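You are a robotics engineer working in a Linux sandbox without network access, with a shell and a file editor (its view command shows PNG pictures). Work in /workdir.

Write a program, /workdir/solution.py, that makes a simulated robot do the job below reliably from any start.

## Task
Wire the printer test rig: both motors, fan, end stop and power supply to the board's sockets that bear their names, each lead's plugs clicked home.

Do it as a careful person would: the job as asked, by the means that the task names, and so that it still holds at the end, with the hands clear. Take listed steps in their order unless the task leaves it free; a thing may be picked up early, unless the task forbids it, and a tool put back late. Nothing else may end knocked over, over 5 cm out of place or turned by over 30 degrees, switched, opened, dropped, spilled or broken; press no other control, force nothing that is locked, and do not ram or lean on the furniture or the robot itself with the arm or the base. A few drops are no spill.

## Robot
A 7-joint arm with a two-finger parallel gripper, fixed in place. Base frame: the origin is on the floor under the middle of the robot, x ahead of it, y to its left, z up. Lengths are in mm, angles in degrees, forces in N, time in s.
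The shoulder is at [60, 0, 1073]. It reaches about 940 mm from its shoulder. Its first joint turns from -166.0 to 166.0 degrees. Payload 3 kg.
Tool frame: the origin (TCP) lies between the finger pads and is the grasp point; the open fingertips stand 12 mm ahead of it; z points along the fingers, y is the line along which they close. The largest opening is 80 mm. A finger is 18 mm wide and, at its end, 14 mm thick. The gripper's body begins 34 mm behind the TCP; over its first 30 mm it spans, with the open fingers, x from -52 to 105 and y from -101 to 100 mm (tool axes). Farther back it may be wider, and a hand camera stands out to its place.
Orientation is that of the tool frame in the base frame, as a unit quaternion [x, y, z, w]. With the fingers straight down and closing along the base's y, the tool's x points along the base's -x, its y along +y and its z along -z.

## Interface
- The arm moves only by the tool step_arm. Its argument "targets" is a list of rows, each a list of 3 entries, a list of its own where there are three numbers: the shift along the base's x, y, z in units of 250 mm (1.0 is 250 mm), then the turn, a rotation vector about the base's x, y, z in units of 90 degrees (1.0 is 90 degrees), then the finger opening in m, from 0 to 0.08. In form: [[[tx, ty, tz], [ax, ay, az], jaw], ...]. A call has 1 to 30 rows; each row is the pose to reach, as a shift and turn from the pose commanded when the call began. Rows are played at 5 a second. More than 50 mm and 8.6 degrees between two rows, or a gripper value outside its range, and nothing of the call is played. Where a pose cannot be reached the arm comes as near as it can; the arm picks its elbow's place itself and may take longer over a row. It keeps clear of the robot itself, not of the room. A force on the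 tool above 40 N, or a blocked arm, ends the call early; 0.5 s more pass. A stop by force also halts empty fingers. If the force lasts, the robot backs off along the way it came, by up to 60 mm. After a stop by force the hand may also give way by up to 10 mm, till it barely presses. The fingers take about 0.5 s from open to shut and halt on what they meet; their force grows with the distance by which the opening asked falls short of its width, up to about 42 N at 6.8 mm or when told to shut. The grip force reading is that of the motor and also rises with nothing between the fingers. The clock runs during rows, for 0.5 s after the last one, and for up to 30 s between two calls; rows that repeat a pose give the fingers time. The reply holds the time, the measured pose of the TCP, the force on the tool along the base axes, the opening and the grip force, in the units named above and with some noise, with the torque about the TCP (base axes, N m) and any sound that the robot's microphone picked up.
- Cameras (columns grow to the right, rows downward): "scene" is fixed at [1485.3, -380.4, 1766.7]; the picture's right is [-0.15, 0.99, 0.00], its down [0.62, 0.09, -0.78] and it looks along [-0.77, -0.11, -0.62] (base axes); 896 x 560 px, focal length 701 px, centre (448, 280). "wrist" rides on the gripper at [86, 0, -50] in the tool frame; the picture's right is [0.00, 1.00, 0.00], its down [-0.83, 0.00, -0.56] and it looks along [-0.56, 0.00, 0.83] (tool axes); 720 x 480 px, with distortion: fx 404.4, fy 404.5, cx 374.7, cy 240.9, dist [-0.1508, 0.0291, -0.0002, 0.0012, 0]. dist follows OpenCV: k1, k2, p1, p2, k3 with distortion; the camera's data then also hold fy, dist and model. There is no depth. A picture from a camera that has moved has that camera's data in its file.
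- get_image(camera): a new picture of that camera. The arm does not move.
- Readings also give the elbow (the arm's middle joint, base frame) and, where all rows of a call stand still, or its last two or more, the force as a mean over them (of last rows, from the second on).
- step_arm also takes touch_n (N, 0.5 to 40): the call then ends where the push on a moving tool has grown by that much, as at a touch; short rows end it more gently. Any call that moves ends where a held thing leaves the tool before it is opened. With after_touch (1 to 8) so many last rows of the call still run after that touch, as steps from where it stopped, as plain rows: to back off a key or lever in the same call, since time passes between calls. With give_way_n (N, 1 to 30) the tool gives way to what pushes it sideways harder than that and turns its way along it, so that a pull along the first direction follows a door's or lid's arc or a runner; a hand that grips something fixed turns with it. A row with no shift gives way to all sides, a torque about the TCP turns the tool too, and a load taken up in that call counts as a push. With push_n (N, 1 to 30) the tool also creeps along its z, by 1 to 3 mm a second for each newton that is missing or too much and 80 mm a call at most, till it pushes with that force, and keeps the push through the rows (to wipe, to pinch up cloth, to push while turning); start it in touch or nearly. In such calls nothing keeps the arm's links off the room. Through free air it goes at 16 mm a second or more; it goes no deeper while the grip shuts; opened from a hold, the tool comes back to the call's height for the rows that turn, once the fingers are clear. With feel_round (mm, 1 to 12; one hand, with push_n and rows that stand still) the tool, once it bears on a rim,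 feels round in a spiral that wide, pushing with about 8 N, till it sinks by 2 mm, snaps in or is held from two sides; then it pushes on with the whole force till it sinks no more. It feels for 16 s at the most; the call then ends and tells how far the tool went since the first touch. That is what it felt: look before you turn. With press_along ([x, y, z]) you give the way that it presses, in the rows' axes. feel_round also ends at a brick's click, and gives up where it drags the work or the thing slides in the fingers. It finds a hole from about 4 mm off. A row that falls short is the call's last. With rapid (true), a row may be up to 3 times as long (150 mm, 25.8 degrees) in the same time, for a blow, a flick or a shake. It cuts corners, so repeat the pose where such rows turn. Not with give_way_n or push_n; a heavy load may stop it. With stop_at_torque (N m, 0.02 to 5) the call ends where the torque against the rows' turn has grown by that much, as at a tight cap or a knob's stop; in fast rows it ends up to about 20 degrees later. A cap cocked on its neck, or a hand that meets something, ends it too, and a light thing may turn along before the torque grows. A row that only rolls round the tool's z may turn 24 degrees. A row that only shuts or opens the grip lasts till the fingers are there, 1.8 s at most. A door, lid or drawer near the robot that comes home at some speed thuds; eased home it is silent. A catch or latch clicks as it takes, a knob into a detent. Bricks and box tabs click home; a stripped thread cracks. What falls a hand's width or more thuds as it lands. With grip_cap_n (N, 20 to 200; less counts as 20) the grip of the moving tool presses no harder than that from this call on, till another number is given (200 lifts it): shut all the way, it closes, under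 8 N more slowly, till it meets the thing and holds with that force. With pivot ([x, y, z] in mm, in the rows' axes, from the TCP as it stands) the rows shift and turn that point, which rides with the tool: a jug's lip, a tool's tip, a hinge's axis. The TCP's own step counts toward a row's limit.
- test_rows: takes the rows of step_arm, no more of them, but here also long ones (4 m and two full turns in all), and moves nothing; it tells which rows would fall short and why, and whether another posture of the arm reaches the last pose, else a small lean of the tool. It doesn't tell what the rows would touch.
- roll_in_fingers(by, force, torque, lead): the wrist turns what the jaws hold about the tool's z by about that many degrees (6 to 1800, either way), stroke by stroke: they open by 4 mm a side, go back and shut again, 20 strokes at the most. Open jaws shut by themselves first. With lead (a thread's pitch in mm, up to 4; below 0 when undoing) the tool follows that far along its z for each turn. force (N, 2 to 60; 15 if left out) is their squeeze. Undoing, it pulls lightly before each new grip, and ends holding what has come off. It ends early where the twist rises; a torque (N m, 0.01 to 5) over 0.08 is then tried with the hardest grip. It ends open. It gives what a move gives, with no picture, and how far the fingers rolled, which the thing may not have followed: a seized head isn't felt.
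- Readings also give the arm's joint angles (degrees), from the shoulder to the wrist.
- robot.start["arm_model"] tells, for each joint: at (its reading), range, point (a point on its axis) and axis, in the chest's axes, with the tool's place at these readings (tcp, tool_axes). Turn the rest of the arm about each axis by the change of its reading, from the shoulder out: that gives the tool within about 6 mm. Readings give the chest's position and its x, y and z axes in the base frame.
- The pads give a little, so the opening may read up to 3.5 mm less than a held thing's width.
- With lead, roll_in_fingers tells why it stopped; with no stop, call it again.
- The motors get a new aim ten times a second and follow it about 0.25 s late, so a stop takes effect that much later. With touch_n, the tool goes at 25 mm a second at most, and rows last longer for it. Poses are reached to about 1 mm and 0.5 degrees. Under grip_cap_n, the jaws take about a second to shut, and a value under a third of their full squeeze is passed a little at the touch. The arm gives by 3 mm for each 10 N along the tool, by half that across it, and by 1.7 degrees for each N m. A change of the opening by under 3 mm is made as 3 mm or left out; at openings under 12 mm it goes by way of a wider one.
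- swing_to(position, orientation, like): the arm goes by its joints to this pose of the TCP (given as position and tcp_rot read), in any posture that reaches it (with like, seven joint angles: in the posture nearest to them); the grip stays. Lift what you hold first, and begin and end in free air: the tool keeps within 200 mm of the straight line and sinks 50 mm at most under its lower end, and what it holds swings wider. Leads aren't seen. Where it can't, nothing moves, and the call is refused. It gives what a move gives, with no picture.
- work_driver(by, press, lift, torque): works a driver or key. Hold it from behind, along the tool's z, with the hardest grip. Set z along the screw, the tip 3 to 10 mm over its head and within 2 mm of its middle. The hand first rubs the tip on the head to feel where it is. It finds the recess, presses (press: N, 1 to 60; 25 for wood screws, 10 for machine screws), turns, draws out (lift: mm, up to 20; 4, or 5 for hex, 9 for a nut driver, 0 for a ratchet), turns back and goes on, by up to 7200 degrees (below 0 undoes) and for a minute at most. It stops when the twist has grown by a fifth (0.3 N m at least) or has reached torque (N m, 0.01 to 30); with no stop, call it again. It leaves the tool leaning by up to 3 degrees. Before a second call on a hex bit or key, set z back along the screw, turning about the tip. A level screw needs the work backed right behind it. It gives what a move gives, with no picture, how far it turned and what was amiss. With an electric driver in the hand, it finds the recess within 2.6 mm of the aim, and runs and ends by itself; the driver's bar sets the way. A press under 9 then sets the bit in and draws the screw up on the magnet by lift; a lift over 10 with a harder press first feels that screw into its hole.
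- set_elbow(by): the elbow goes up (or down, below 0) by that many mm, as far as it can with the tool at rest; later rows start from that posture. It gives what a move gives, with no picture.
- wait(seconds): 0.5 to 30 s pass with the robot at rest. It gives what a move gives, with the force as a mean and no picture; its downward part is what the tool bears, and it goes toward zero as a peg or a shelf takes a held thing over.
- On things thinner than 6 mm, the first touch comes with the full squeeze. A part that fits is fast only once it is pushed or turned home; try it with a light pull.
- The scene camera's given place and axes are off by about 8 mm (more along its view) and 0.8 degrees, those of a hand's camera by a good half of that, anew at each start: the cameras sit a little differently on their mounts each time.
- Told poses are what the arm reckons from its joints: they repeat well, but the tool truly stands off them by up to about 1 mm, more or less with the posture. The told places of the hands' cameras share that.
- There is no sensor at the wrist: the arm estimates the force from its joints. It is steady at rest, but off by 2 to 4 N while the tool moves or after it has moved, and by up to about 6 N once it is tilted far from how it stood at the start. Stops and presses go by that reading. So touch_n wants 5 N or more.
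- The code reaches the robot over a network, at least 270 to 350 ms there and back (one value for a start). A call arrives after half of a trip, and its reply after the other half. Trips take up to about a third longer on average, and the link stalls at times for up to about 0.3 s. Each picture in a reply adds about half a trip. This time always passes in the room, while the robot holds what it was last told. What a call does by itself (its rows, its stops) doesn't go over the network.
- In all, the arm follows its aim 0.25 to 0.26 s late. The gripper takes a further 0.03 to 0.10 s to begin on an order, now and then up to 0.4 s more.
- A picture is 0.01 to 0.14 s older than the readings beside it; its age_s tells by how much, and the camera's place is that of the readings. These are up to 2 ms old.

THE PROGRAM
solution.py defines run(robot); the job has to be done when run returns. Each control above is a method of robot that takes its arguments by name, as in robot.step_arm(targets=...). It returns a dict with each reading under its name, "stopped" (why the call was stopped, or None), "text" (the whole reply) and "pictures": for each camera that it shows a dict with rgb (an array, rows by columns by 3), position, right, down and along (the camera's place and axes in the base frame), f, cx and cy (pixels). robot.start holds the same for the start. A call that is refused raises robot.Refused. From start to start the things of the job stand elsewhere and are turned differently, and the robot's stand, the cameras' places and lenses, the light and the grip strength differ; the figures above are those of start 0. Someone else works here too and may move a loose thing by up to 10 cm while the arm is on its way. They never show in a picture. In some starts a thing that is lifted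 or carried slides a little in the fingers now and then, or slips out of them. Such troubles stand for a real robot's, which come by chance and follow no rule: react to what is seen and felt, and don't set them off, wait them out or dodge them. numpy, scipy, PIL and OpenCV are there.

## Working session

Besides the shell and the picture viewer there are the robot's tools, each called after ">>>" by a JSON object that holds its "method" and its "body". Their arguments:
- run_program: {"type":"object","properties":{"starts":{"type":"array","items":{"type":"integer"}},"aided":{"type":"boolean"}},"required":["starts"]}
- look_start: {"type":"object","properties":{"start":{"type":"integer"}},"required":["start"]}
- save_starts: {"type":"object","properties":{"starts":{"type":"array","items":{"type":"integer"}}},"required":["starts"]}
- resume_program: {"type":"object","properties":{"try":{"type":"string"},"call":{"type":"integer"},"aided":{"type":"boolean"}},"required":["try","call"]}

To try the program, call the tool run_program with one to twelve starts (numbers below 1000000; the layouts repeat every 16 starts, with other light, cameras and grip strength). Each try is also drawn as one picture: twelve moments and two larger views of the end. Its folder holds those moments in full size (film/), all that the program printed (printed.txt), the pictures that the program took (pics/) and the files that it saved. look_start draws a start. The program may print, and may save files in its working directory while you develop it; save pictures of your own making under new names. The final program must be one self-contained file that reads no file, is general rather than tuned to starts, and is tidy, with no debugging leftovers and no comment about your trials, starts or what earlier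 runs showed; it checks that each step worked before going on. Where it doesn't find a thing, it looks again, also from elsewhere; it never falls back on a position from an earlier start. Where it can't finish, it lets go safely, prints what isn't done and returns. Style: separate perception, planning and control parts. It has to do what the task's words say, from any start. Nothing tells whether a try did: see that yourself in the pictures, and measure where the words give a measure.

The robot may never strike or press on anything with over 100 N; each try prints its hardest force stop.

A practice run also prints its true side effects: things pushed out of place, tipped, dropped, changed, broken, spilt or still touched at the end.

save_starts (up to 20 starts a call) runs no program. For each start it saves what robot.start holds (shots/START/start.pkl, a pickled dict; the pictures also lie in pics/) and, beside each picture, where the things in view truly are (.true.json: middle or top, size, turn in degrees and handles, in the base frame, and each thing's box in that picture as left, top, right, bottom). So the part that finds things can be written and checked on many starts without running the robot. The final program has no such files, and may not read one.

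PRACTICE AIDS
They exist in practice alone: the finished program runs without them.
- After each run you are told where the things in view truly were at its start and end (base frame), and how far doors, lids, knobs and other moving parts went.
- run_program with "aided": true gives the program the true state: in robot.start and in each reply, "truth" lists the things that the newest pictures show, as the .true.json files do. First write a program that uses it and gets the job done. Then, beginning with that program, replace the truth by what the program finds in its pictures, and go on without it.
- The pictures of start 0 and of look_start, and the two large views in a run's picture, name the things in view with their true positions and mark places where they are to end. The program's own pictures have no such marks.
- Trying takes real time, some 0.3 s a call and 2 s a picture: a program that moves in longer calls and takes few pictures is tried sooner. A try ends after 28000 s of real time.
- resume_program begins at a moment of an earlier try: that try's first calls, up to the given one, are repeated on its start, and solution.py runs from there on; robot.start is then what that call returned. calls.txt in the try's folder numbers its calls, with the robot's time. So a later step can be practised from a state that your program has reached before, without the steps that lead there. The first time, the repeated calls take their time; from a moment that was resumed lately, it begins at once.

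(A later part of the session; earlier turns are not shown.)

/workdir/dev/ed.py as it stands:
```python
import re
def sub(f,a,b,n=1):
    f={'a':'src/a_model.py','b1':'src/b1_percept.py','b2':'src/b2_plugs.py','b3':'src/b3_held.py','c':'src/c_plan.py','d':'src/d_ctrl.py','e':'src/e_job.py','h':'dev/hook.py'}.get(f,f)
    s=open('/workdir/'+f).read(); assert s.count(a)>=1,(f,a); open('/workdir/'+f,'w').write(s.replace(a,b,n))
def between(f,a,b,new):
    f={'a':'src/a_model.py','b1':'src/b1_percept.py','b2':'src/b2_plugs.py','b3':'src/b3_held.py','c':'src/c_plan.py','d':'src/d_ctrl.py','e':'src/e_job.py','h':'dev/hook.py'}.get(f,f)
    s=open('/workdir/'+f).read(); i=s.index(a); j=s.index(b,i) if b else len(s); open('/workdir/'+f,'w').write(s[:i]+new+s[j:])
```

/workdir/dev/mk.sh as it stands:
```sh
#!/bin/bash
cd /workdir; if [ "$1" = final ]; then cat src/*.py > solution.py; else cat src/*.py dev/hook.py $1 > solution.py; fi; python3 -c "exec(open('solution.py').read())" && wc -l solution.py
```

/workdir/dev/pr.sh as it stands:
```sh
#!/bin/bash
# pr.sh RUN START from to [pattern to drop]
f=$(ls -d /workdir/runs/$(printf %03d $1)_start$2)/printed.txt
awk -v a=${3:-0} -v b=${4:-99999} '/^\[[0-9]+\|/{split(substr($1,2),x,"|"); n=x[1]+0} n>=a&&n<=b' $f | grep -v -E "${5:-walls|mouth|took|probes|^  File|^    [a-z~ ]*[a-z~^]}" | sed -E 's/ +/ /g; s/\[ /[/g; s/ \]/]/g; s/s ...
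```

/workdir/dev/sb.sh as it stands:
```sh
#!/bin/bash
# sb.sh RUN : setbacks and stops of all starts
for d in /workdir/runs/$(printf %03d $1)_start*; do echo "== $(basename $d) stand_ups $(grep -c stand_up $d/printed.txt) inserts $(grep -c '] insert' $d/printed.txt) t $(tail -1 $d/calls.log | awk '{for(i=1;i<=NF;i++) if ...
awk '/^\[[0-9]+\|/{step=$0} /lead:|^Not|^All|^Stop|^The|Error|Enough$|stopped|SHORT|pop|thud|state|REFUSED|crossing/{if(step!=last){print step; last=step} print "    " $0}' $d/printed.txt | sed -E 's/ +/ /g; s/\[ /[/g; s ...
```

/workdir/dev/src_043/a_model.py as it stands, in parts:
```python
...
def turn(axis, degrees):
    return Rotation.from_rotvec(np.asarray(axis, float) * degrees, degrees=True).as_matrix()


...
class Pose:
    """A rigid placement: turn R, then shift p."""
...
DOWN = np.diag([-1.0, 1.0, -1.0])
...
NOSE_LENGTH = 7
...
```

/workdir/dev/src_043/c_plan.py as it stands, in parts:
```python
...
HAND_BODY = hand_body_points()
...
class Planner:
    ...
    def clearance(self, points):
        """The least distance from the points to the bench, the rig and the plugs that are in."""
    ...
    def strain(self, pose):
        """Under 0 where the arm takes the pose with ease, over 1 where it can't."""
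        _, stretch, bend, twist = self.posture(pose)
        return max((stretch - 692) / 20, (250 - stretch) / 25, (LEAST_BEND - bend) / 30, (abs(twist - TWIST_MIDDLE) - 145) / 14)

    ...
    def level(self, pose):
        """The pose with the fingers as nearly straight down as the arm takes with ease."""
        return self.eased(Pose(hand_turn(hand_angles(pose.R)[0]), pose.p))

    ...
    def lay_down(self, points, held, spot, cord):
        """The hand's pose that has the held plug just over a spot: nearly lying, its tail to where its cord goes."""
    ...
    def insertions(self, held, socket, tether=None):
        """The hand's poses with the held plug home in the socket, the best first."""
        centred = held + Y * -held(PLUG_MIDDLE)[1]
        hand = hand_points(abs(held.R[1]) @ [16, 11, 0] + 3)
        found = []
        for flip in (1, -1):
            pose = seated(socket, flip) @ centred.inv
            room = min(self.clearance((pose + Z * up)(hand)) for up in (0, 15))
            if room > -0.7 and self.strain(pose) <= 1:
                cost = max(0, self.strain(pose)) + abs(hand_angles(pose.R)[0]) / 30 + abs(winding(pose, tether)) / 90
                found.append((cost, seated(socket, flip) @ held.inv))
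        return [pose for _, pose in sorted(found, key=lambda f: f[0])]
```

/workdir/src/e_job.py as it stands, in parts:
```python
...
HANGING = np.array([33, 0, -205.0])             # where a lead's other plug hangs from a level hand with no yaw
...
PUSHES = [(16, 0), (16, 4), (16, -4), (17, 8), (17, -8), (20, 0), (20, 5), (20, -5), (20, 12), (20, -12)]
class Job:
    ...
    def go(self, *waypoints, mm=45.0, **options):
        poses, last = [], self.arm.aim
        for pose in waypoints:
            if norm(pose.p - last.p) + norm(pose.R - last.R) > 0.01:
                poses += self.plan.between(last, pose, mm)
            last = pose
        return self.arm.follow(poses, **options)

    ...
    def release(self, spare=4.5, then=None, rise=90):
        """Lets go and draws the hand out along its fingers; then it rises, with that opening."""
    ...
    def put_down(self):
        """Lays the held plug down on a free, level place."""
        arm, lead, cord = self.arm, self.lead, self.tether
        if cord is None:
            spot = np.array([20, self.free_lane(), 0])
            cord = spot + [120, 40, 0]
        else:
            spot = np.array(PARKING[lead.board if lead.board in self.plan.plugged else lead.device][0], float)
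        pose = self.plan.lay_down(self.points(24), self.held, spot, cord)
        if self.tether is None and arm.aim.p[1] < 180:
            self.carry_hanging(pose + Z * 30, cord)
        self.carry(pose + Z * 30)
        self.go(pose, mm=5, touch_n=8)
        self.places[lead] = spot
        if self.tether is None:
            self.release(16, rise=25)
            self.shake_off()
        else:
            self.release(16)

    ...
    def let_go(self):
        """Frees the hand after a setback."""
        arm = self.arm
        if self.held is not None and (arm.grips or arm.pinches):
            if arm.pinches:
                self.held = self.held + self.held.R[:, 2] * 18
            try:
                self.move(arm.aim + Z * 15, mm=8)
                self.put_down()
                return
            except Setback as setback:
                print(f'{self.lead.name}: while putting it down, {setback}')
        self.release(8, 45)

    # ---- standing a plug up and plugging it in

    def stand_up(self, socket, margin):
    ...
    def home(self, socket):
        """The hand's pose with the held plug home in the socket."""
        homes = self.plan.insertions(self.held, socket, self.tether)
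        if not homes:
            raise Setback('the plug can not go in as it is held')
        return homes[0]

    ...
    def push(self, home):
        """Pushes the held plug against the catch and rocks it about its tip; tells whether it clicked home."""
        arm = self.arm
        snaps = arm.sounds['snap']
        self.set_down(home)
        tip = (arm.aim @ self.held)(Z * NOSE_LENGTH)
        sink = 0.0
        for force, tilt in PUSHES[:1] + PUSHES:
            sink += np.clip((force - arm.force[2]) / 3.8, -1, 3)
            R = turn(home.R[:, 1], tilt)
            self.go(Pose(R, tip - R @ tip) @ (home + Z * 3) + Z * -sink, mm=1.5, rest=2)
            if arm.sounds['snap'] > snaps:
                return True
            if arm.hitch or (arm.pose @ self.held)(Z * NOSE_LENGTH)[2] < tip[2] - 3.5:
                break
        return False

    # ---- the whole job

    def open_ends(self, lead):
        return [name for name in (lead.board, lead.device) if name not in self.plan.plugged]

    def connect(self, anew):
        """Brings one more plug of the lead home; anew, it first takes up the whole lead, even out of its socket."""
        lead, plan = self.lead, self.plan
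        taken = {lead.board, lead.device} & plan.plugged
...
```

```bash
cd /workdir/dev; python3 - <<'E'
from ed import *
between('e',"        tip = (arm.aim @ self.held)(Z * NOSE_LENGTH)\n","    # ---- the whole job",'''        tip = (arm.aim @ self.held)(Z * NOSE_LENGTH)
        sink, room = 0.0, min(1.5, self.plan.clearance(home(HAND_BODY)))
        for force, tilt in PUSHES[:1] + PUSHES:
            R = turn(home.R[:, 1], tilt)
            rocked = Pose(R, tip - R @ tip)
            if tilt and self.plan.clearance((rocked @ home)(HAND_BODY)) < room:
                continue
            sink += np.clip((force - arm.force[2]) / 3.8, -1, 3)
            self.go(rocked @ (home + Z * 3) + Z * -sink, mm=1.5, rest=2)
            if arm.sounds['snap'] > snaps:
                self.go(arm.aim + Z * -np.clip((12 - arm.force[2]) / 3.8, 0, 2), mm=1.5, rest=1)
                return True
            if arm.hitch or (arm.pose @ self.held)(Z * NOSE_LENGTH)[2] < tip[2] - 3.5:
                break
        return False

''')
sub('c',"            if room > -0.7 and self.strain(pose) <= 1:","            if room > -0.7 and self.clearance(pose(HAND_BODY)) > 0.5 and self.strain(pose) <= 1:")
sub('e',"""            cord = spot + [120, 40, 0]
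""","""            cord = min((spot + [x, 40, 0] for x in (120, 90, 60)),
                       key=lambda place: max(0.0, plan.strain(plan.level(Pose(DOWN, place - HANGING + Z * 100)))))
""")
sub('e',"""        arm, lead, cord = self.arm, self.lead, self.tether
""","""        arm, plan, lead, cord = self.arm, self.plan, self.lead, self.tether
""")
sub('e',"""PARKING[lead.board if lead.board in self.plan.plugged else lead.device][0], float)
        pose = self.plan.lay_down(""","""PARKING[lead.board if lead.board in plan.plugged else lead.device][0], float)
        pose = plan.lay_down(""")
sub('e',"""                print(f'{self.lead.name}: while putting it down, {setback}')
        self.release(8, 45)
""","""                print(f'{self.lead.name}: while putting it down, {setback}')
        if (arm.grips or arm.pinches) and arm.aim.p[2] > 110:
            self.go(self.plan.level(Pose(arm.aim.R, [*arm.aim.p[:2], 20])), mm=10, touch_n=8)
        self.release(8, 45)
""")
E
cd ..; dev/mk.sh; dev/sb.sh 43 24
```

```text
1983 solution.py
== 043_start17 stand_ups 15 inserts 16 t 1216.0
[165|301] pick red FAN
 fan lead: no plug can be gripped where it lies
[173|320] unplug red board FAN
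 [178] [-4.2 0.7 67.2] F [-0.8 0.1 -0.6] w 15.4 35.2 pop
[230|430] insert red board FAN
 fan lead: the plug can not go in as it is held
[560|1063] insert white END STOP
 end stop lead: the plug can not go in as it is held
[629|1208] check white 
 All ten plugs have clicked home.
== 043_start18 stand_ups 15 inserts 11 t 971.2
[10|15] pick green board Y MOTOR
 crossing 110 [131.5 270.9 2.5]
 crossing 118 [135.9 277.2 2.5]
[512|962] check white 
 All ten plugs have clicked home.
== 043_start19 stand_ups 10 inserts 11 t 850.0
[448|843] check white 
 All ten plugs have clicked home.
== 043_start20 stand_ups 14 inserts 12 t 974.3
[219|403] pick yellow board POWER
 power lead: the plug is not in the hand
[389|702] stand_up blue X MOTOR
 [395] [-1.3 -121.3 39.7] F [-3.3 -1.2 0.4] w 0.0 23.8 STOP2 the held thing left the t
 X motor lead: STOP2 the held thing left the t
[525|959] check white 
 All ten plugs have clicked home.
== 043_start25 stand_ups 24 inserts 13 t 1289.0
[46|77] stand_up green board Y MOTOR
 Y motor lead: the plug can not go in as it is held
[228|416] stand_up red FAN
 [238] [63.1 -80.6 58.2] F [-1.6 -3.1 -2.4] w 0.0 2.8 STOP5 the held thing left the t
 fan lead: STOP5 the held thing left the t
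[242|443] pick red FAN
 fan lead: no plug can be gripped where it lies
[250|461] unplug red board FAN
 [255] [-3.5 0.1 67.5] F [0. 2.3 -2.3] w 15.2 29.2 pop
[674|1282] check white 
 All ten plugs have clicked home.
== 043_start27 stand_ups 14 inserts 15 t 1151.3
[329|620] pick blue X MOTOR
 X motor lead: no plug can be gripped where it lies
[339|634] unplug blue board X MOTOR
 [344] [-2.5 -65.2 67.9] F [0.4 -0.9 -1.] w 15.3 29.1 pop
[362|681] pick blue X MOTOR
 X motor lead: no plug can be gripped where it lies
[372|694] unplug blue board X MOTOR
 [377] [-3.1 -65.3 67.7] F [-0.5 -1.6 -0.2] w 15.3 28.9 pop
[446|839] insert blue board X MOTOR
 X motor lead: the plug did not click home
[475|900] stand_up blue board X MOTOR
 [479] [0.3 -49.5 45.7] F [-0.4 -2. 2.2] w 15.3 28.5 STOP4 the force on the tool cha
[599|1139] check white 
 All ten plugs have clicked home.
== 043_start28 stand_ups 14 inserts 10 t 899.9
[208|376] pick yellow board POWER
 [224] [-20.5 -201.3 22.] F [1.5 -1.3 -0.4] w 30.1 0.0 STOP5 the force on the tool cha
 power lead: something is in the way of the fingers
[438|803] pick white END STOP
 [448] [30.4 -178.9 22.1] F [-0. -0.7 0.4] w 23.2 0.4 STOP7 the force on the tool cha
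[486|891] check white 
 All ten plugs have clicked home.
== 043_start29 stand_ups 11 inserts 12 t 981.8
[146|269] pick red FAN
 fan lead: no plug can be gripped where it lies
[154|289] unplug red board FAN
 [159] [-5.1 0.6 67.7] F [1.2 0.9 -0.9] w 15.3 31.1 pop
[505|974] check white 
 state Y MOTOR hidden
 All ten plugs have clicked home.
== 043_start30 stand_ups 17 inserts 11 t 1084.1
[48|112] stand_up green board Y MOTOR
 Y motor lead: the plug can not go in as it is held
[58|128] put_down green 
 [59] [105.6 361.7 303.8] F [-1.1 3.3 -0.6] w 15.1 33.8 SHORT 
 Y motor lead: while putting it down, a pose is out of reach
 [61] [105.8 361.2 304.4] F [-1.9 2.8 -0.2] w 23.1 0.1 thud
[195|390] pick red FAN
 fan lead: the fingers did not close squarely on the plug
[223|438] stand_up red FAN
 [227] [63.3 -89.5 48.3] F [-1.2 2.1 1.6] w 15.3 34.3 STOP4 the force on the tool cha
[303|591] pick yellow POWER SUPPLY
 power lead: the fingers did not close squarely on the plug
[524|1010] stand_up white END STOP
 [527] [0.5 -102.9 35.7] F [-1.3 1.2 1.] w 10.1 33.7 STOP4 the force on the tool cha
[566|1075] check white 
 All ten plugs have clicked home.
== 043_start32 stand_ups 15 inserts 16 t 1429.6
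[14|20] pick green board Y MOTOR
 crossing 172 [51.5 259.9 2.5]
 crossing 85 [39.1 262.7 2.5]
[121|224] stand_up red board FAN
 fan lead: the plug can not go in as it is held
[216|417] pick red FAN
 fan lead: no plug can be gripped where it lies
[244|465] unplug red board FAN
 [246] [-7.4 -0.6 54.9] F [1.4 -1.3 -0.5] w 21.3 0.6 STOP7 the force on the tool cha
 [248] [-6.6 -0.3 49.9] F [1.5 -2.5 0.8] w 19.4 0.8 STOP7 the force on the tool cha
 [250] [-5.3 -0.6 45.2] F [0.8 -2. 2.] w 19.4 0.4 STOP9 the force on the tool cha
 [253] [-4.5 -0.8 66.1] F [2.3 -2. -1.7] w 15.4 31.1 pop
[273|524] pick red board FAN
 fan lead: no loose plug was found
[301|566] unplug red FAN
 [306] [59.6 -103.2 65.3] F [1.7 -0.6 -0.4] w 15.4 24.7 pop
[531|1006] pick blue X MOTOR
 X motor lead: no plug can be gripped where it lies
[541|1019] unplug blue board X MOTOR
 [546] [-3.9 -65.7 67.2] F [1.6 -1.8 -1.5] w 15.4 32.1 pop
[564|1066] pick blue X MOTOR
 X motor lead: no plug can be gripped where it lies
[574|1084] unplug blue board X MOTOR
 [579] [-5. -66. 65.9] F [1.5 -1.2 -0.7] w 15.4 25.6 pop
```

```bash
cd /workdir; for a in "17 130 175" "29 115 155" "27 295 372" "32 500 575"; do echo "== $a"; dev/pr.sh 43 $a | grep -E "plug \[|grasp|hanging|pick|none"; done; cat dev/sh.py
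```

```text
== 17 130 175
 #30 hanging [2.8 29.4 0.]
[165|301] pick red FAN
 #34 plug [80.4 89.7 23.3] dir 131 dip 38 roll 17 sc 0.89 err [0.8 -0.7 0.9] 14
 grasp [90.7 -10. -8.] [81. 89. 31.3] open 40 w 16.0 cost 29.6 others 1
 #36 hanging [4.6 26.8 0.]
== 29 115 155
 #28 hanging [10.4 -21.7 0.]
[146|269] pick red FAN
 #32 plug [44.9 59.8 21.] dir 104 dip 19 roll 42 sc 0.92 err [-1.1 -1.2 -1.] 129
 grasp None
 #34 hanging [-5. -14.2 0.]
== 27 295 372
 #60 hanging [26.2 1.3 0.]
 #62 hanging [20.3 -5.6 0.]
[329|620] pick blue X MOTOR
 #66 plug [32.5 -185.7 9.3] dir -101 dip 4 roll 82 sc 0.92 err [1. 2.1 -0.1] 75
 grasp [89.1 -0. 0.] [33. -182.7 15.8] open 27 w 11.0 cost 22.8 others 42
 #68 hanging [13.4 -37.5 0.]
[362|681] pick blue X MOTOR
 #72 plug [8. -183.3 9.7] dir -114 dip 4 roll 71 sc 0.90 err [1.2 1.2 -0.7] 34
 grasp [65.5 -0. 0.] [9.3 -180.6 22.] open 29 w 11.0 cost 25.2 others 57
 #74 hanging [11.7 -20.2 0.]
== 32 500 575
 #109 hanging [10.6 -4.6 0.]
[531|1006] pick blue X MOTOR
 #113 plug [61. -206.5 9.1] dir -94 dip 2 roll 53 sc 0.90 err [0.3 0.4 -0.1] 5
 grasp [85.7 -0. -16.] [57.9 -203.2 20.7] open 30 w 11.0 cost 27.2 others 93
 #115 hanging [8.6 -29. 0.]
[564|1066] pick blue X MOTOR
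 #119 plug [14. -181. 8.4] dir -132 dip 5 roll 55 sc 0.93 err [1.9 1.3 -1.9] 6
 grasp None
 #121 hanging [5.2 -28. -0.]
# sh.py run cols scale idx...   (h = all held overlays, p = all plug overlays)
from lib import *
L=load(sys.argv[1]); cols=int(sys.argv[2]); sc=float(sys.argv[3]); ims=[]
for a in sys.argv[4:]:
    if a=='h':
        for i,e in enumerate(L):
            if 'held' in e: c,ex,p,d,s=e['held']; ims.append(overlay(vw(e),LEAD[c],Pose(*e['tool'])@Pose(*p),25,int(300*sc),f'{i} {s:.2f} {stand_angle(Pose(*p)):.0f}'))
    elif a=='p':
        for i,e in enumerate(L):
            for c,p,s in e.get('plugs',[]): ims.append(overlay(vw(L[i-1]),LEAD[c],Pose(*p),40,int(300*sc),f'{i} {s:.2f}'))
    else:
        e=L[int(a)]; v=vw(e); im=bgr(v)
        if e['cam']=='scene':
            c=v.project(np.array([30,0,30.])).astype(int); im=cv2.resize(cv2.getRectSubPix(im,(360,240),(float(c[0]),float(c[1]))),(720,480),interpolation=cv2.INTER_CUBIC)
        im=cv2.resize(im,None,fx=sc,fy=sc,interpolation=cv2.INTER_AREA if sc<1 else cv2.INTER_CUBIC); cv2.putText(im,f"{a} {e['step']}",(3,14),0,.5,(0,255,255)); ims.append(im)
sheet(ims,cols,'/workdir/v/a.png')
```

```bash
cd /workdir/dev; python3 sh.py 43.17 1 0.8 33 && cp ../v/a.png ../v/a1.png; python3 sh.py 43.29 1 0.8 31 && cp ../v/a.png ../v/a2.png; python3 sh.py 43.27 1 0.8 65 && cp ../v/a.png ../v/a3.png; python3 sh.py 43.32 1 0.8 112 && cp ../v/a.png ../v/a4.png; python3 -c "
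import cv2,numpy as np
a=[cv2.imread(f'/workdir/v/a{i}.png') for i in (1,2,3,4)]
cv2.imwrite('/workdir/v/a.png',np.vstack([np.hstack(a[:2]),np.hstack(a[2:])]))"
```

```text
(no output)
```

View /workdir/v/a.png

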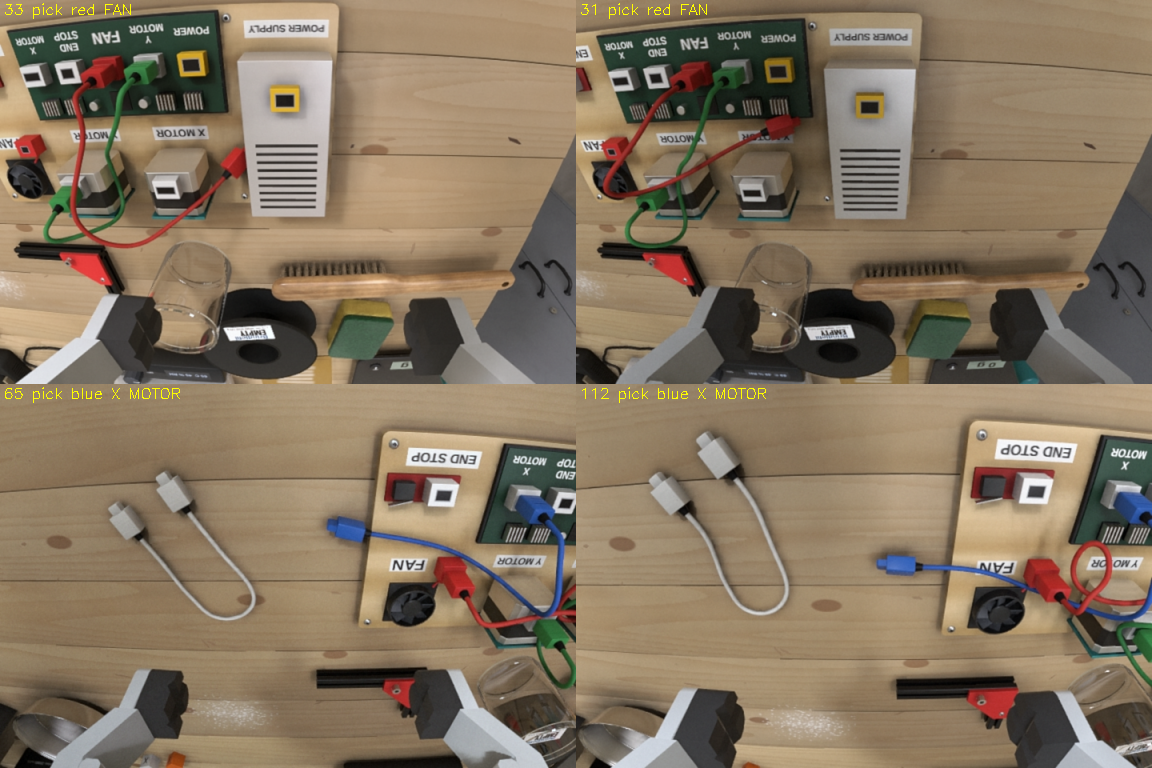

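>>> {"method": "run_program", "body": {"starts": [48,41,46,33,45,43,47,36,37,38], "aided": true}}

```text
start 48: the program ran to its end; ended at 1285 s after 661 calls; force stops 0; side effects: none; picture: runs/047_start48/film.png
truly, at the start (base frame, mm): green motor lead middle [735.0, -179.0, 884.0]; green plug middle [744.0, -102.0, 885.0], turned -169.0 degrees; green plug middle [697.0, -113.0, 885.0], turned -169.0 degrees; red fan lead middle [728.0, -249.0, 883.0]; red plug middle [679.0, -190.0, 886.0], turned -121.0 degrees; red plug middle [655.0, -231.0, 885.0], turned -124.0 degrees; yellow power lead middle [422.0, -678.0, 883.0]; yellow plug middle [401.0, -604.0, 885.0], turned -146.0 degrees; yellow plug middle [361.0, -631.0, 885.0], turned -146.0 degrees; white switch lead middle [317.0, -638.0, 883.0]; white plug middle [259.0, -582.0, 885.0], turned -106.0 degrees; white plug middle [246.0, -628.0, 885.0], turned -106.0 degrees; blue motor lead middle [208.0, -751.0, 883.0]; blue plug middle [192.0, -676.0, 885.0], turned -150.0 degrees; blue plug middle [151.0, -700.0, 885.0], turned -150.0 degrees
truly, at the end (base frame, mm): green motor lead middle [517.0, -427.0, 955.0]; green plug middle [524.0, -344.0, 915.0], turned -135.0 degrees; green plug middle [533.0, -452.0, 950.0], turned 45.0 degrees; red fan lead middle [508.0, -424.0, 951.0]; red plug middle [502.0, -366.0, 915.0], turned 45.0 degrees; red plug middle [472.0, -484.0, 914.0], turned -135.0 degrees; yellow power lead middle [598.0, -334.0, 946.0]; yellow plug middle [548.0, -321.0, 915.0], turned -135.0 degrees; yellow plug middle [607.0, -285.0, 940.0], turned 45.0 degrees; white switch lead middle [466.0, -460.0, 950.0]; white plug middle [478.0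, -391.0, 915.0], turned -135.0 degrees; white plug middle [411.0, -458.0, 914.0], turned -135.0 degrees; blue motor lead middle [523.0, -423.0, 969.0]; blue plug middle [455.0, -413.0, 915.0], turned -135.0 degrees; blue plug middle [589.0, -396.0, 950.0], turned -136.0 degrees; glass wash jar middle [679.0, -509.0, 925.0], turned -135.0 degrees
truly, parts that move: frame corner screw turns from 0 (shut) to 1440 (open) degrees: 0 at the start, 0 to 0 on the way, 0 at the end
                                                                                                                                                                                                                                                                                                                                                                                                                                                                                                                                                                                                                                                                                                                                                                                                                                                                                                                                                                                                                                                                                                                                                                                                                                                                                                                                                                                                                                                                                                                                                                                                                                                                                                                                                                                                                                                                                                                                                                                            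                                                                                                                                                                                                                                                                                                                                                                                                                                                                                                                                                                                                      .

start 41: the program ran to its end; ended at 1078 s after 592 calls; force stops 0; side effects: none; picture: runs/047_start41/film.png
truly, at the start (base frame, mm): green motor lead middle [709.0, 219.0, 883.0]; green plug middle [633.0, 229.0, 885.0], turned -80.0 degrees; green plug middle [642.0, 182.0, 885.0], turned -80.0 degrees; red fan lead middle [626.0, 108.0, 883.0]; red plug middle [570.0, 160.0, 885.0], turned -115.0 degrees; red plug middle [550.0, 116.0, 885.0], turned -115.0 degrees; yellow power lead middle [603.0, -334.0, 883.0]; yellow plug middle [526.0, -332.0, 885.0], turned -74.0 degrees; yellow plug middle [539.0, -378.0, 885.0], turned -74.0 degrees; white switch lead middle [696.0, -405.0, 883.0]; white plug middle [620.0, -392.0, 885.0], turned -82.0 degrees; white plug middle [627.0, -440.0, 885.0], turned -82.0 degrees; blue motor lead middle [725.0, -535.0, 883.0]; blue plug middle [659.0, -497.0, 885.0], turned -102.0 degrees; blue plug middle [649.0, -544.0, 885.0], turned -102.0 degrees
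truly, at the end (base frame, mm): green motor lead middle [633.0, -112.0, 944.0]; green plug middle [647.0, -143.0, 950.0], turned -90.0 degrees; green plug middle [563.0, -73.0, 915.0], turned -92.0 degrees; red fan lead middle [618.0, -144.0, 948.0]; red plug middle [625.0, -209.0, 914.0], turned -89.0 degrees; red plug middle [564.0, -104.0, 915.0], turned -92.0 degrees; yellow power lead middle [610.0, -18.0, 948.0]; yellow plug middle [564.0, -39.0, 915.0], turned -90.0 degrees; yellow plug middle [583.0, 28.0, 940.0], turned 91.0 degrees; white switch lead middle [597.0, -195.0, 969.0]; white plug middle [563.0, -138.0, 915.0], turned -89.0 degrees; white plug middle [563.0, -233.0, 914.0], turned -89.0 degrees; blue motor lead middle [611.0, -122.0, 963.0]; blue plug middle [563.0, -171.0, 915.0], turned -89.0 degrees; blue plug middle [646.0, -63.0, 950.0], turned -90.0 degrees; glass wash jar middle [790.0, -80.0, 925.0], turned -90.0 degrees
truly, parts that move: frame corner screw turns from 0 (shut) to 1440 (open) degrees: 0 at the start, 0 to 0 on the way, 0 at the end
                                                                                                                                                                                                                                                                                                                                                                                                                                                                                                                                                                                                                                                                                                                                                                                                                                                                                                                                                                                                                                                                                                                                                                                                                                                                                                                                                 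                                                                                                                                                                                                                                                                                                                                                                                                                                                                                                                                                                                                                                                                                                                                                                                                                                                                                                                                                                                                                                                                                                                                                                                                                                                 .

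start 46: the program ran to its end; ended at 1052 s after 556 calls; force stops 0; side effects: none; picture: runs/047_start46/film.png
truly, at the start (base frame, mm): green motor lead middle [780.0, 416.0, 883.0]; green plug middle [710.0, 448.0, 885.0], turned -96.0 degrees; green plug middle [705.0, 400.0, 885.0], turned -96.0 degrees; red fan lead middle [815.0, 330.0, 883.0]; red plug middle [743.0, 357.0, 885.0], turned -92.0 degrees; red plug middle [742.0, 309.0, 885.0], turned -92.0 degrees; yellow power lead middle [750.0, -186.0, 883.0]; yellow plug middle [680.0, -153.0, 885.0], turned -97.0 degrees; yellow plug middle [674.0, -201.0, 885.0], turned -97.0 degrees; white switch lead middle [885.0, -230.0, 883.0]; white plug middle [814.0, -205.0, 885.0], turned -90.0 degrees; white plug middle [810.0, -252.0, 885.0], turned -92.0 degrees; blue motor lead middle [770.0, -316.0, 883.0]; blue plug middle [697.0, -339.0, 885.0], turned -54.0 degrees; blue plug middle [725.0, -378.0, 885.0], turned -54.0 degrees
truly, at the end (base frame, mm): green motor lead middle [765.0, 105.0, 972.0]; green plug middle [714.0, 128.0, 915.0], turned 90.0 degrees; green plug middle [796.0, 57.0, 950.0], turned -91.0 degrees; red fan lead middle [767.0, 58.0, 947.0]; red plug middle [777.0, -9.0, 914.0], turned -90.0 degrees; red plug middle [713.0, 95.0, 915.0], turned -90.0 degrees; yellow power lead middle [754.0, 174.0, 967.0]; yellow plug middle [712.0, 161.0, 915.0], turned -90.0 degrees; yellow plug middle [732.0, 228.0, 940.0], turned 90.0 degrees; white switch lead middle [732.0, 28.0, 942.0]; white plug middle [712.0, 62.0, 915.0], turned -90.0 degrees; white plug middle [712.0, -32.0, 914.0], turned 90.0 degrees; blue motor lead middle [769.0, 71.0, 969.0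]; blue plug middle [714.0, 30.0, 915.0], turned -89.0 degrees; blue plug middle [797.0, 136.0, 950.0], turned -90.0 degrees; glass wash jar middle [940.0, 120.0, 925.0], turned -90.0 degrees
truly, parts that move: frame corner screw turns from 0 (shut) to 1440 (open) degrees: 0 at the start, 0 to 0 on the way, 0 at the end
                                                                                                                                                                                                                                                                                                                                                                                                                                                                                                                                                                                                                                                                                                                                                                                                                                                                                                                                                                                                                                                                                                                                                                                                                                                                                                                                                                                                                                                                                                                                                                                                                                                                                                                                                                                                                                                                                                                                                                                                                                                                                                                                                         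                                                                                                                                                                                                                                                                                                                                                                                                                                         .

start 33: the program ran to its end; ended at 1122 s after 598 calls; force stops 0; side effects: none; picture: runs/047_start33/film.png
truly, at the start (base frame, mm): green motor lead middle [880.0, 287.0, 883.0]; green plug middle [817.0, 331.0, 885.0], turned -108.0 degrees; green plug middle [803.0, 286.0, 885.0], turned -108.0 degrees; red fan lead middle [808.0, 249.0, 883.0]; red plug middle [737.0, 283.0, 885.0], turned -93.0 degrees; red plug middle [734.0, 235.0, 885.0], turned -93.0 degrees; yellow power lead middle [745.0, -272.0, 883.0]; yellow plug middle [690.0, -255.0, 885.0], turned -116.0 degrees; yellow plug middle [669.0, -298.0, 885.0], turned -116.0 degrees; white switch lead middle [845.0, -304.0, 883.0]; white plug middle [769.0, -289.0, 885.0], turned -84.0 degrees; white plug middle [775.0, -337.0, 885.0], turned -84.0 degrees; blue motor lead middle [745.0, -406.0, 883.0]; blue plug middle [669.0, -415.0, 885.0], turned -65.0 degrees; blue plug middle [689.0, -459.0, 885.0], turned -65.0 degrees
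truly, at the end (base frame, mm): green motor lead middle [783.0, -8.0, 945.0]; green plug middle [796.0, -43.0, 950.0], turned -89.0 degrees; green plug middle [713.0, 28.0, 915.0], turned -90.0 degrees; red fan lead middle [768.0, -46.0, 956.0]; red plug middle [776.0, -109.0, 914.0], turned -89.0 degrees; red plug middle [714.0, -5.0, 915.0], turned -91.0 degrees; yellow power lead middle [754.0, 70.0, 962.0]; yellow plug middle [714.0, 61.0, 915.0], turned -90.0 degrees; yellow plug middle [732.0, 128.0, 940.0], turned 90.0 degrees; white switch lead middle [751.0, -96.0, 967.0]; white plug middle [714.0, -38.0, 915.0], turned -90.0 degrees; white plug middle [714.0, -133.0, 914.0], turned -90.0 degrees; blue motor lead middle [772.0, -14.0, 962.0]; blue plug middle [713.0, -71.0, 915.0], turned -89.0 degrees; blue plug middle [797.0, 37.0, 950.0], turned 90.0 degrees; glass wash jar middle [940.0, 20.0, 925.0], turned -90.0 degrees
truly, parts that move: frame corner screw turns from 0 (shut) to 1440 (open) degrees: 0 at the start, 0 to 0 on the way, 0 at the end
                                                                                                                                                                                                                                                                                                                                                                                                                                                                                                                                                                                                                                                                                                                                                                                                                                                                                                                                                                                                                                                                                                                                                                                                                                                                                                                                                                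                                                                                                                                                                                                                                                                                                                                                                                                                                                                                                                                                                                                                                                                                                                                                                                                                                                                                                                                                                                                                                                                                                                                                                                                                                  .

start 45: the program ran to its end; ended at 1169 s after 616 calls; force stops 0; side effects: none; picture: runs/047_start45/film.png
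truly, at the start (base frame, mm): green motor lead middle [748.0, 412.0, 883.0]; green plug middle [671.0, 410.0, 885.0], turned -70.0 degrees; green plug middle [687.0, 365.0, 885.0], turned -70.0 degrees; red fan lead middle [776.0, 268.0, 883.0]; red plug middle [703.0, 293.0, 885.0], turned -91.0 degrees; red plug middle [703.0, 245.0, 885.0], turned -91.0 degrees; yellow power lead middle [635.0, -220.0, 883.0]; yellow plug middle [564.0, -192.0, 885.0], turned -94.0 degrees; yellow plug middle [561.0, -240.0, 885.0], turned -94.0 degrees; white switch lead middle [658.0, -323.0, 883.0]; white plug middle [604.0, -308.0, 885.0], turned -118.0 degrees; white plug middle [581.0, -351.0, 885.0], turned -118.0 degrees; blue motor lead middle [717.0, -401.0, 883.0]; blue plug middle [665.0, -345.0, 886.0], turned -119.0 degrees; blue plug middle [642.0, -387.0, 885.0], turned -119.0 degrees
truly, at the end (base frame, mm): green motor lead middle [680.0, 39.0, 942.0]; green plug middle [695.0, 7.0, 950.0], turned -90.0 degrees; green plug middle [613.0, 78.0, 915.0], turned -91.0 degrees; red fan lead middle [662.0, -7.0, 933.0]; red plug middle [614.0, 45.0, 915.0], turned -91.0 degrees; red plug middle [676.0, -59.0, 914.0], turned 90.0 degrees; yellow power lead middle [658.0, 131.0, 951.0]; yellow plug middle [612.0, 111.0, 915.0], turned -90.0 degrees; yellow plug middle [632.0, 178.0, 940.0], turned 90.0 degrees; white switch lead middle [637.0, -17.0, 956.0]; white plug middle [612.0, -83.0, 914.0], turned 90.0 degrees; white plug middle [612.0, 12.0, 915.0], turned -90.0 degrees; blue motor lead middle [667.0, 25.0, 955.0]; blue plug middle [697.0, 87.0, 950.0], turned 90.0 degrees; blue plug middle [612.0, -21.0, 915.0], turned -90.0 degrees; glass wash jar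 middle [840.0, 70.0, 925.0], turned -90.0 degrees
truly, parts that move: frame corner screw turns from 0 (shut) to 1440 (open) degrees: 0 at the start, 0 to 0 on the way, 0 at the end
                                                                                                                                                                                                                                                                                                                                                                                                                                                                                                                                                                                                                                                                                                                                                                                                                                                                                                                                                                                                                                                                                                                                                                                                                                                                                                                                                                                                                                                                                                                                                                                                                                                                                                                                                                                                                                                                                                                                                                                                                                                                                                                                                                                                                                                                                                      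                                                                                                                                                                                                                                                                                            .

start 43: the program ran to its end; ended at 800 s after 438 calls; force stops 0; side effects: none; picture: runs/047_start43/film.png
truly, at the start (base frame, mm): green motor lead middle [764.0, 354.0, 883.0]; green plug middle [704.0, 402.0, 885.0], turned -111.0 degrees; green plug middle [687.0, 358.0, 885.0], turned -111.0 degrees; red fan lead middle [697.0, 300.0, 883.0]; red plug middle [622.0, 314.0, 885.0], turned -82.0 degrees; red plug middle [629.0, 266.0, 885.0], turned -82.0 degrees; yellow power lead middle [681.0, -181.0, 883.0]; yellow plug middle [607.0, -160.0, 885.0], turned -88.0 degrees; yellow plug middle [609.0, -208.0, 885.0], turned -88.0 degrees; white switch lead middle [693.0, -256.0, 883.0]; white plug middle [617.0, -267.0, 885.0], turned -63.0 degrees; white plug middle [639.0, -310.0, 885.0], turned -63.0 degrees; blue motor lead middle [759.0, -401.0, 883.0]; blue plug middle [694.0, -361.0, 885.0], turned -104.0 degrees; blue plug middle [683.0, -407.0, 885.0], turned -104.0 degrees; frame corner screw middle [820.0, -78.0, 902.0], turned to 0.0 degrees (shut 0.0, open 1440.0)
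truly, at the end (base frame, mm): green motor lead middle [682.0, 37.0, 945.0]; green plug middle [695.0, 7.0, 950.0], turned -90.0 degrees; green plug middle [613.0, 78.0, 915.0], turned -90.0 degrees; red fan lead middle [667.0, 6.0, 946.0]; red plug middle [676.0, -59.0, 914.0], turned -89.0 degrees; red plug middle [613.0, 45.0, 915.0], turned -92.0 degrees; yellow power lead middle [656.0, 123.0, 960.0]; yellow plug middle [612.0, 111.0, 915.0], turned -90.0 degrees; yellow plug middle [634.0, 178.0, 940.0], turned 90.0 degrees; white switch lead middle [650.0, -49.0, 949.0]; white plug middle [613.0, 12.0, 915.0], turned -90.0 degrees; white plug middle [612.0, -83.0, 914.0], turned -90.0 degrees; blue motor lead middle [666.0, 20.0, 968.0]; blue plug middle [613.0, -20.0, 915.0], turned -90.0 degrees; blue plug middle [695.0, 87.0, 950.0], turned -91.0 degrees; glass wash jar middle [840.0, 70.0, 925.0], turned -90.0 degrees
truly, parts that move: frame corner screw turns from 0 (shut) to 1440 (open) degrees: 0 at the start, 0 to 0 on the way, 0 at the end
                                                                                                                                                                                                                                                                                                                                                                                                                                                                                                                                                                                                                                                                                                                                                                                                                                                                                                                                                                                                                                                                                                                                                                                                                                                                                                                                                                     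                                                                                                                                                                                                                                                                                                                                                                                                                                                                                                                                                                                                                                                                                                                                                                                                                                                                                                                                                                                                                                                                                                                                                                                                                             .

start 47: the program ran to its end; ended at 876 s after 486 calls; force stops 0; side effects: none; picture: runs/047_start47/film.png
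truly, at the start (base frame, mm): green motor lead middle [731.0, 333.0, 883.0]; green plug middle [655.0, 337.0, 885.0], turned -75.0 degrees; green plug middle [667.0, 291.0, 885.0], turned -75.0 degrees; red fan lead middle [649.0, 212.0, 883.0]; red plug middle [600.0, 271.0, 885.0], turned -122.0 degrees; red plug middle [575.0, 231.0, 885.0], turned -123.0 degrees; yellow power lead middle [677.0, -259.0, 883.0]; yellow plug middle [601.0, -246.0, 885.0], turned -82.0 degrees; yellow plug middle [608.0, -293.0, 885.0], turned -82.0 degrees; white switch lead middle [752.0, -376.0, 883.0]; white plug middle [689.0, -333.0, 885.0], turned -106.0 degrees; white plug middle [675.0, -379.0, 885.0], turned -106.0 degrees; blue motor lead middle [686.0, -502.0, 883.0]; blue plug middle [626.0, -455.0, 885.0], turned -110.0 degrees; blue plug middle [609.0, -500.0, 885.0], turned -110.0 degrees
truly, at the end (base frame, mm): green motor lead middle [681.0, -12.0, 945.0]; green plug middle [696.0, -43.0, 950.0], turned -90.0 degrees; green plug middle [613.0, 28.0, 915.0], turned -90.0 degrees; red fan lead middle [668.0, -43.0, 945.0]; red plug middle [677.0, -109.0, 914.0], turned -89.0 degrees; red plug middle [613.0, -5.0, 915.0], turned -92.0 degrees; yellow power lead middle [657.0, 80.0, 955.0]; yellow plug middle [614.0, 61.0, 915.0], turned -90.0 degrees; yellow plug middle [630.0, 128.0, 940.0], turned 90.0 degrees; white switch lead middle [631.0, -67.0, 943.0]; white plug middle [612.0, -38.0, 915.0], turned -90.0 degrees; white plug middle [612.0, -132.0, 914.0], turned 90.0 degrees; blue motor lead middle [669.0, -25.0, 968.0]; blue plug middle [613.0, -70.0, 915.0], turned -89.0 degrees; blue plug middle [695.0, 37.0, 950.0], turned -91.0 degrees; glass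 wash jar middle [840.0, 20.0, 925.0], turned -90.0 degrees
truly, parts that move: frame corner screw turns from 0 (shut) to 1440 (open) degrees: 0 at the start, 0 to 0 on the way, 0 at the end
                                                                                                                                                                                                                                                                                                                                                                                                                                                                                                                                                                                                                                                                                                                                                                                                                                                                                                                                                                                                                                                                                                                                                                                                                                                                                                                                                                                                                                                                                                                                                                                                                                                                                                                                                                                                                                                                                                                                                                                                                                                                                                                                                                                                                                                                                             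                                                                                                                                                                                                                                                                                                     .

start 36: the program ran to its end; ended at 904 s after 478 calls; force stops 0; side effects: none; picture: runs/047_start36/film.png
truly, at the start (base frame, mm): green motor lead middle [614.0, 295.0, 883.0]; green plug middle [559.0, 349.0, 885.0], turned -117.0 degrees; green plug middle [538.0, 307.0, 885.0], turned -117.0 degrees; red fan lead middle [613.0, 216.0, 883.0]; red plug middle [547.0, 255.0, 885.0], turned -103.0 degrees; red plug middle [536.0, 208.0, 885.0], turned -103.0 degrees; yellow power lead middle [556.0, -276.0, 883.0]; yellow plug middle [481.0, -259.0, 885.0], turned -85.0 degrees; yellow plug middle [485.0, -306.0, 885.0], turned -85.0 degrees; white switch lead middle [629.0, -308.0, 883.0]; white plug middle [553.0, -319.0, 885.0], turned -64.0 degrees; white plug middle [573.0, -362.0, 885.0], turned -64.0 degrees; blue motor lead middle [630.0, -462.0, 883.0]; blue plug middle [570.0, -415.0, 885.0], turned -110.0 degrees; blue plug middle [553.0, -460.0, 885.0], turned -110.0 degrees
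truly, at the end (base frame, mm): green motor lead middle [575.0, -30.0, 951.0]; green plug middle [597.0, -43.0, 950.0], turned -90.0 degrees; green plug middle [513.0, 28.0, 915.0], turned -90.0 degrees; red fan lead middle [569.0, -43.0, 945.0]; red plug middle [577.0, -109.0, 914.0], turned -90.0 degrees; red plug middle [514.0, -4.0, 915.0], turned -91.0 degrees; yellow power lead middle [558.0, 80.0, 948.0]; yellow plug middle [513.0, 61.0, 915.0], turned -90.0 degrees; yellow plug middle [533.0, 128.0, 940.0], turned 91.0 degrees; white switch lead middle [553.0, -94.0, 961.0]; white plug middle [512.0, -38.0, 915.0], turned -90.0 degrees; white plug middle [514.0, -133.0, 914.0], turned -90.0 degrees; blue motor lead middle [567.0, -29.0, 965.0]; blue plug middle [513.0, -71.0, 915.0], turned -89.0 degrees; blue plug middle [596.0, 37.0, 950.0], turned -90.0 degrees; glass wash jar middle [740.0, 20.0, 925.0], turned -90.0 degrees
truly, parts that move: frame corner screw turns from 0 (shut) to 1440 (open) degrees: 0 at the start, 0 to 0 on the way, 0 at the end
                                                                                                                                                                                                                                                                                                                                                                                                                                                                                                                                                                                                                                                                                                                                                                                                                                                                                                                                                                                                                                                                                                                                                                                                                                                                                                                                                              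                                                                                                                                                                                                                                                                                                                                                                                                                                                                                                                                                                                                                                                                                                                                                                                                                                                                                                                                                                                                                                                                                                                                                                                                                                    .

start 37: the program ran to its end; ended at 852 s after 462 calls; force stops 0; side effects: none; picture: runs/047_start37/film.png
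truly, at the start (base frame, mm): green motor lead middle [585.0, 229.0, 883.0]; green plug middle [513.0, 255.0, 885.0], turned -92.0 degrees; green plug middle [511.0, 207.0, 885.0], turned -92.0 degrees; red fan lead middle [559.0, 139.0, 883.0]; red plug middle [489.0, 170.0, 885.0], turned -95.0 degrees; red plug middle [484.0, 122.0, 885.0], turned -95.0 degrees; yellow power lead middle [543.0, -319.0, 883.0]; yellow plug middle [468.0, -337.0, 885.0], turned -58.0 degrees; yellow plug middle [494.0, -378.0, 885.0], turned -58.0 degrees; white switch lead middle [655.0, -448.0, 883.0]; white plug middle [604.0, -391.0, 885.0], turned -120.0 degrees; white plug middle [580.0, -432.0, 885.0], turned -120.0 degrees; blue motor lead middle [698.0, -512.0, 883.0]; blue plug middle [621.0, -525.0, 885.0], turned -64.0 degrees; blue plug middle [642.0, -560.0, 885.0], turned -68.0 degrees; glass wash jar middle [740.0, -80.0, 925.0], turned -90.0 degrees
truly, at the end (base frame, mm): green motor lead middle [584.0, -114.0, 943.0]; green plug middle [597.0, -143.0, 950.0], turned -90.0 degrees; green plug middle [513.0, -73.0, 915.0], turned -90.0 degrees; red fan lead middle [568.0, -144.0, 946.0]; red plug middle [575.0, -209.0, 914.0], turned -90.0 degrees; red plug middle [514.0, -105.0, 915.0], turned -91.0 degrees; yellow power lead middle [560.0, -18.0, 944.0]; yellow plug middle [513.0, -39.0, 915.0], turned -90.0 degrees; yellow plug middle [534.0, 28.0, 940.0], turned 90.0 degrees; white switch lead middle [536.0, -191.0, 979.0]; white plug middle [514.0, -138.0, 915.0], turned -90.0 degrees; white plug middle [514.0, -233.0, 915.0], turned 90.0 degrees; blue motor lead middle [568.0, -130.0, 968.0]; blue plug middle [514.0, -171.0, 915.0], turned -90.0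 degrees; blue plug middle [596.0, -63.0, 950.0], turned -90.0 degrees; glass wash jar middle [740.0, -80.0, 925.0], turned -90.0 degrees
truly, parts that move: frame corner screw turns from 0 (shut) to 1440 (open) degrees: 0 at the start, 0 to 0 on the way, 0 at the end
                                                                                                                                                                                                                                                                                                                                                                                                                                                                                                                                                                                                                                                                                                                                                                                                                                                                                                                                                                                                                                                                                                                                                                                                                                                                                                                                                                                                                                                                                                                                                                                                                                                                                                                                                                                                                                                                                                                                                                                                                                                                                                                                                                                                               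                                                                                                                                                                                                                                                                                                                                                                                   .

start 38: the program ran to its end; ended at 1063 s after 579 calls; force stops 0; side effects: rig blue lead b is still touched; rig red lead is still touched; rig blue lead is still touched; picture: runs/047_start38/film.png
truly, at the start (base frame, mm): green motor lead middle [641.0, 248.0, 883.0]; green plug middle [568.0, 272.0, 885.0], turned -90.0 degrees; green plug middle [568.0, 224.0, 885.0], turned -90.0 degrees; red fan lead middle [795.0, 140.0, 882.0]; red plug middle [727.0, 163.0, 885.0], turned -86.0 degrees; red plug middle [731.0, 115.0, 885.0], turned -86.0 degrees; yellow power lead middle [789.0, -379.0, 883.0]; yellow plug middle [733.0, -326.0, 885.0], turned -115.0 degrees; yellow plug middle [712.0, -370.0, 885.0], turned -115.0 degrees; white switch lead middle [679.0, -442.0, 883.0]; white plug middle [604.0, -427.0, 885.0], turned -83.0 degrees; white plug middle [609.0, -475.0, 885.0], turned -83.0 degrees; blue motor lead middle [753.0, -484.0, 883.0]; blue plug middle [676.0, -488.0, 885.0], turned -68.0 degrees; blue plug middle [694.0, -533.0, 885.0], turned -69.0 degrees
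truly, at the end (base frame, mm): green motor lead middle [682.0, -120.0, 955.0]; green plug middle [697.0, -143.0, 950.0], turned -90.0 degrees; green plug middle [613.0, -72.0, 915.0], turned -90.0 degrees; red fan lead middle [639.0, -164.0, 930.0]; red plug middle [613.0, -105.0, 915.0], turned -90.0 degrees; red plug middle [676.0, -209.0, 914.0], turned -91.0 degrees; yellow power lead middle [657.0, -16.0, 945.0]; yellow plug middle [612.0, -39.0, 915.0], turned -90.0 degrees; yellow plug middle [632.0, 28.0, 940.0], turned 90.0 degrees; white switch lead middle [681.0, -445.0, 883.0]; white plug middle [612.0, -475.0, 885.0], turned -91.0 degrees; blue motor lead middle [614.0, -198.0, 925.0]; blue plug middle [612.0, -171.0, 915.0], turned -89.0 degrees; blue plug middle [632.0, -247.0, 906.0], turned -178.0 degrees; frame corner middle [851.0, -250.0, 889.0], turned -90.0 degrees; glass wash jar middle [840.0, -80.0, 925.0], turned -90.0 degrees
truly, parts that move: frame corner screw turns from 0 (shut) to 1440 (open) degrees: 0 at the start, 0 to 0 on the way, 0 at the end
                                                                                                                                                                                                                                                                                                                                                                                                                                                                                                                                                                                                                                                                                                                                                                                                                                                                                                                                                                                                                                                                                                                                                                                                                                                                                                                                             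                                                                                                                                                                                                                                                                                                                                                                                                                                                                                                                                                                                                                                                                                                                                                                                                                                                                                                                                                                                                                                                                                                                                                                                                                                                     .
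```

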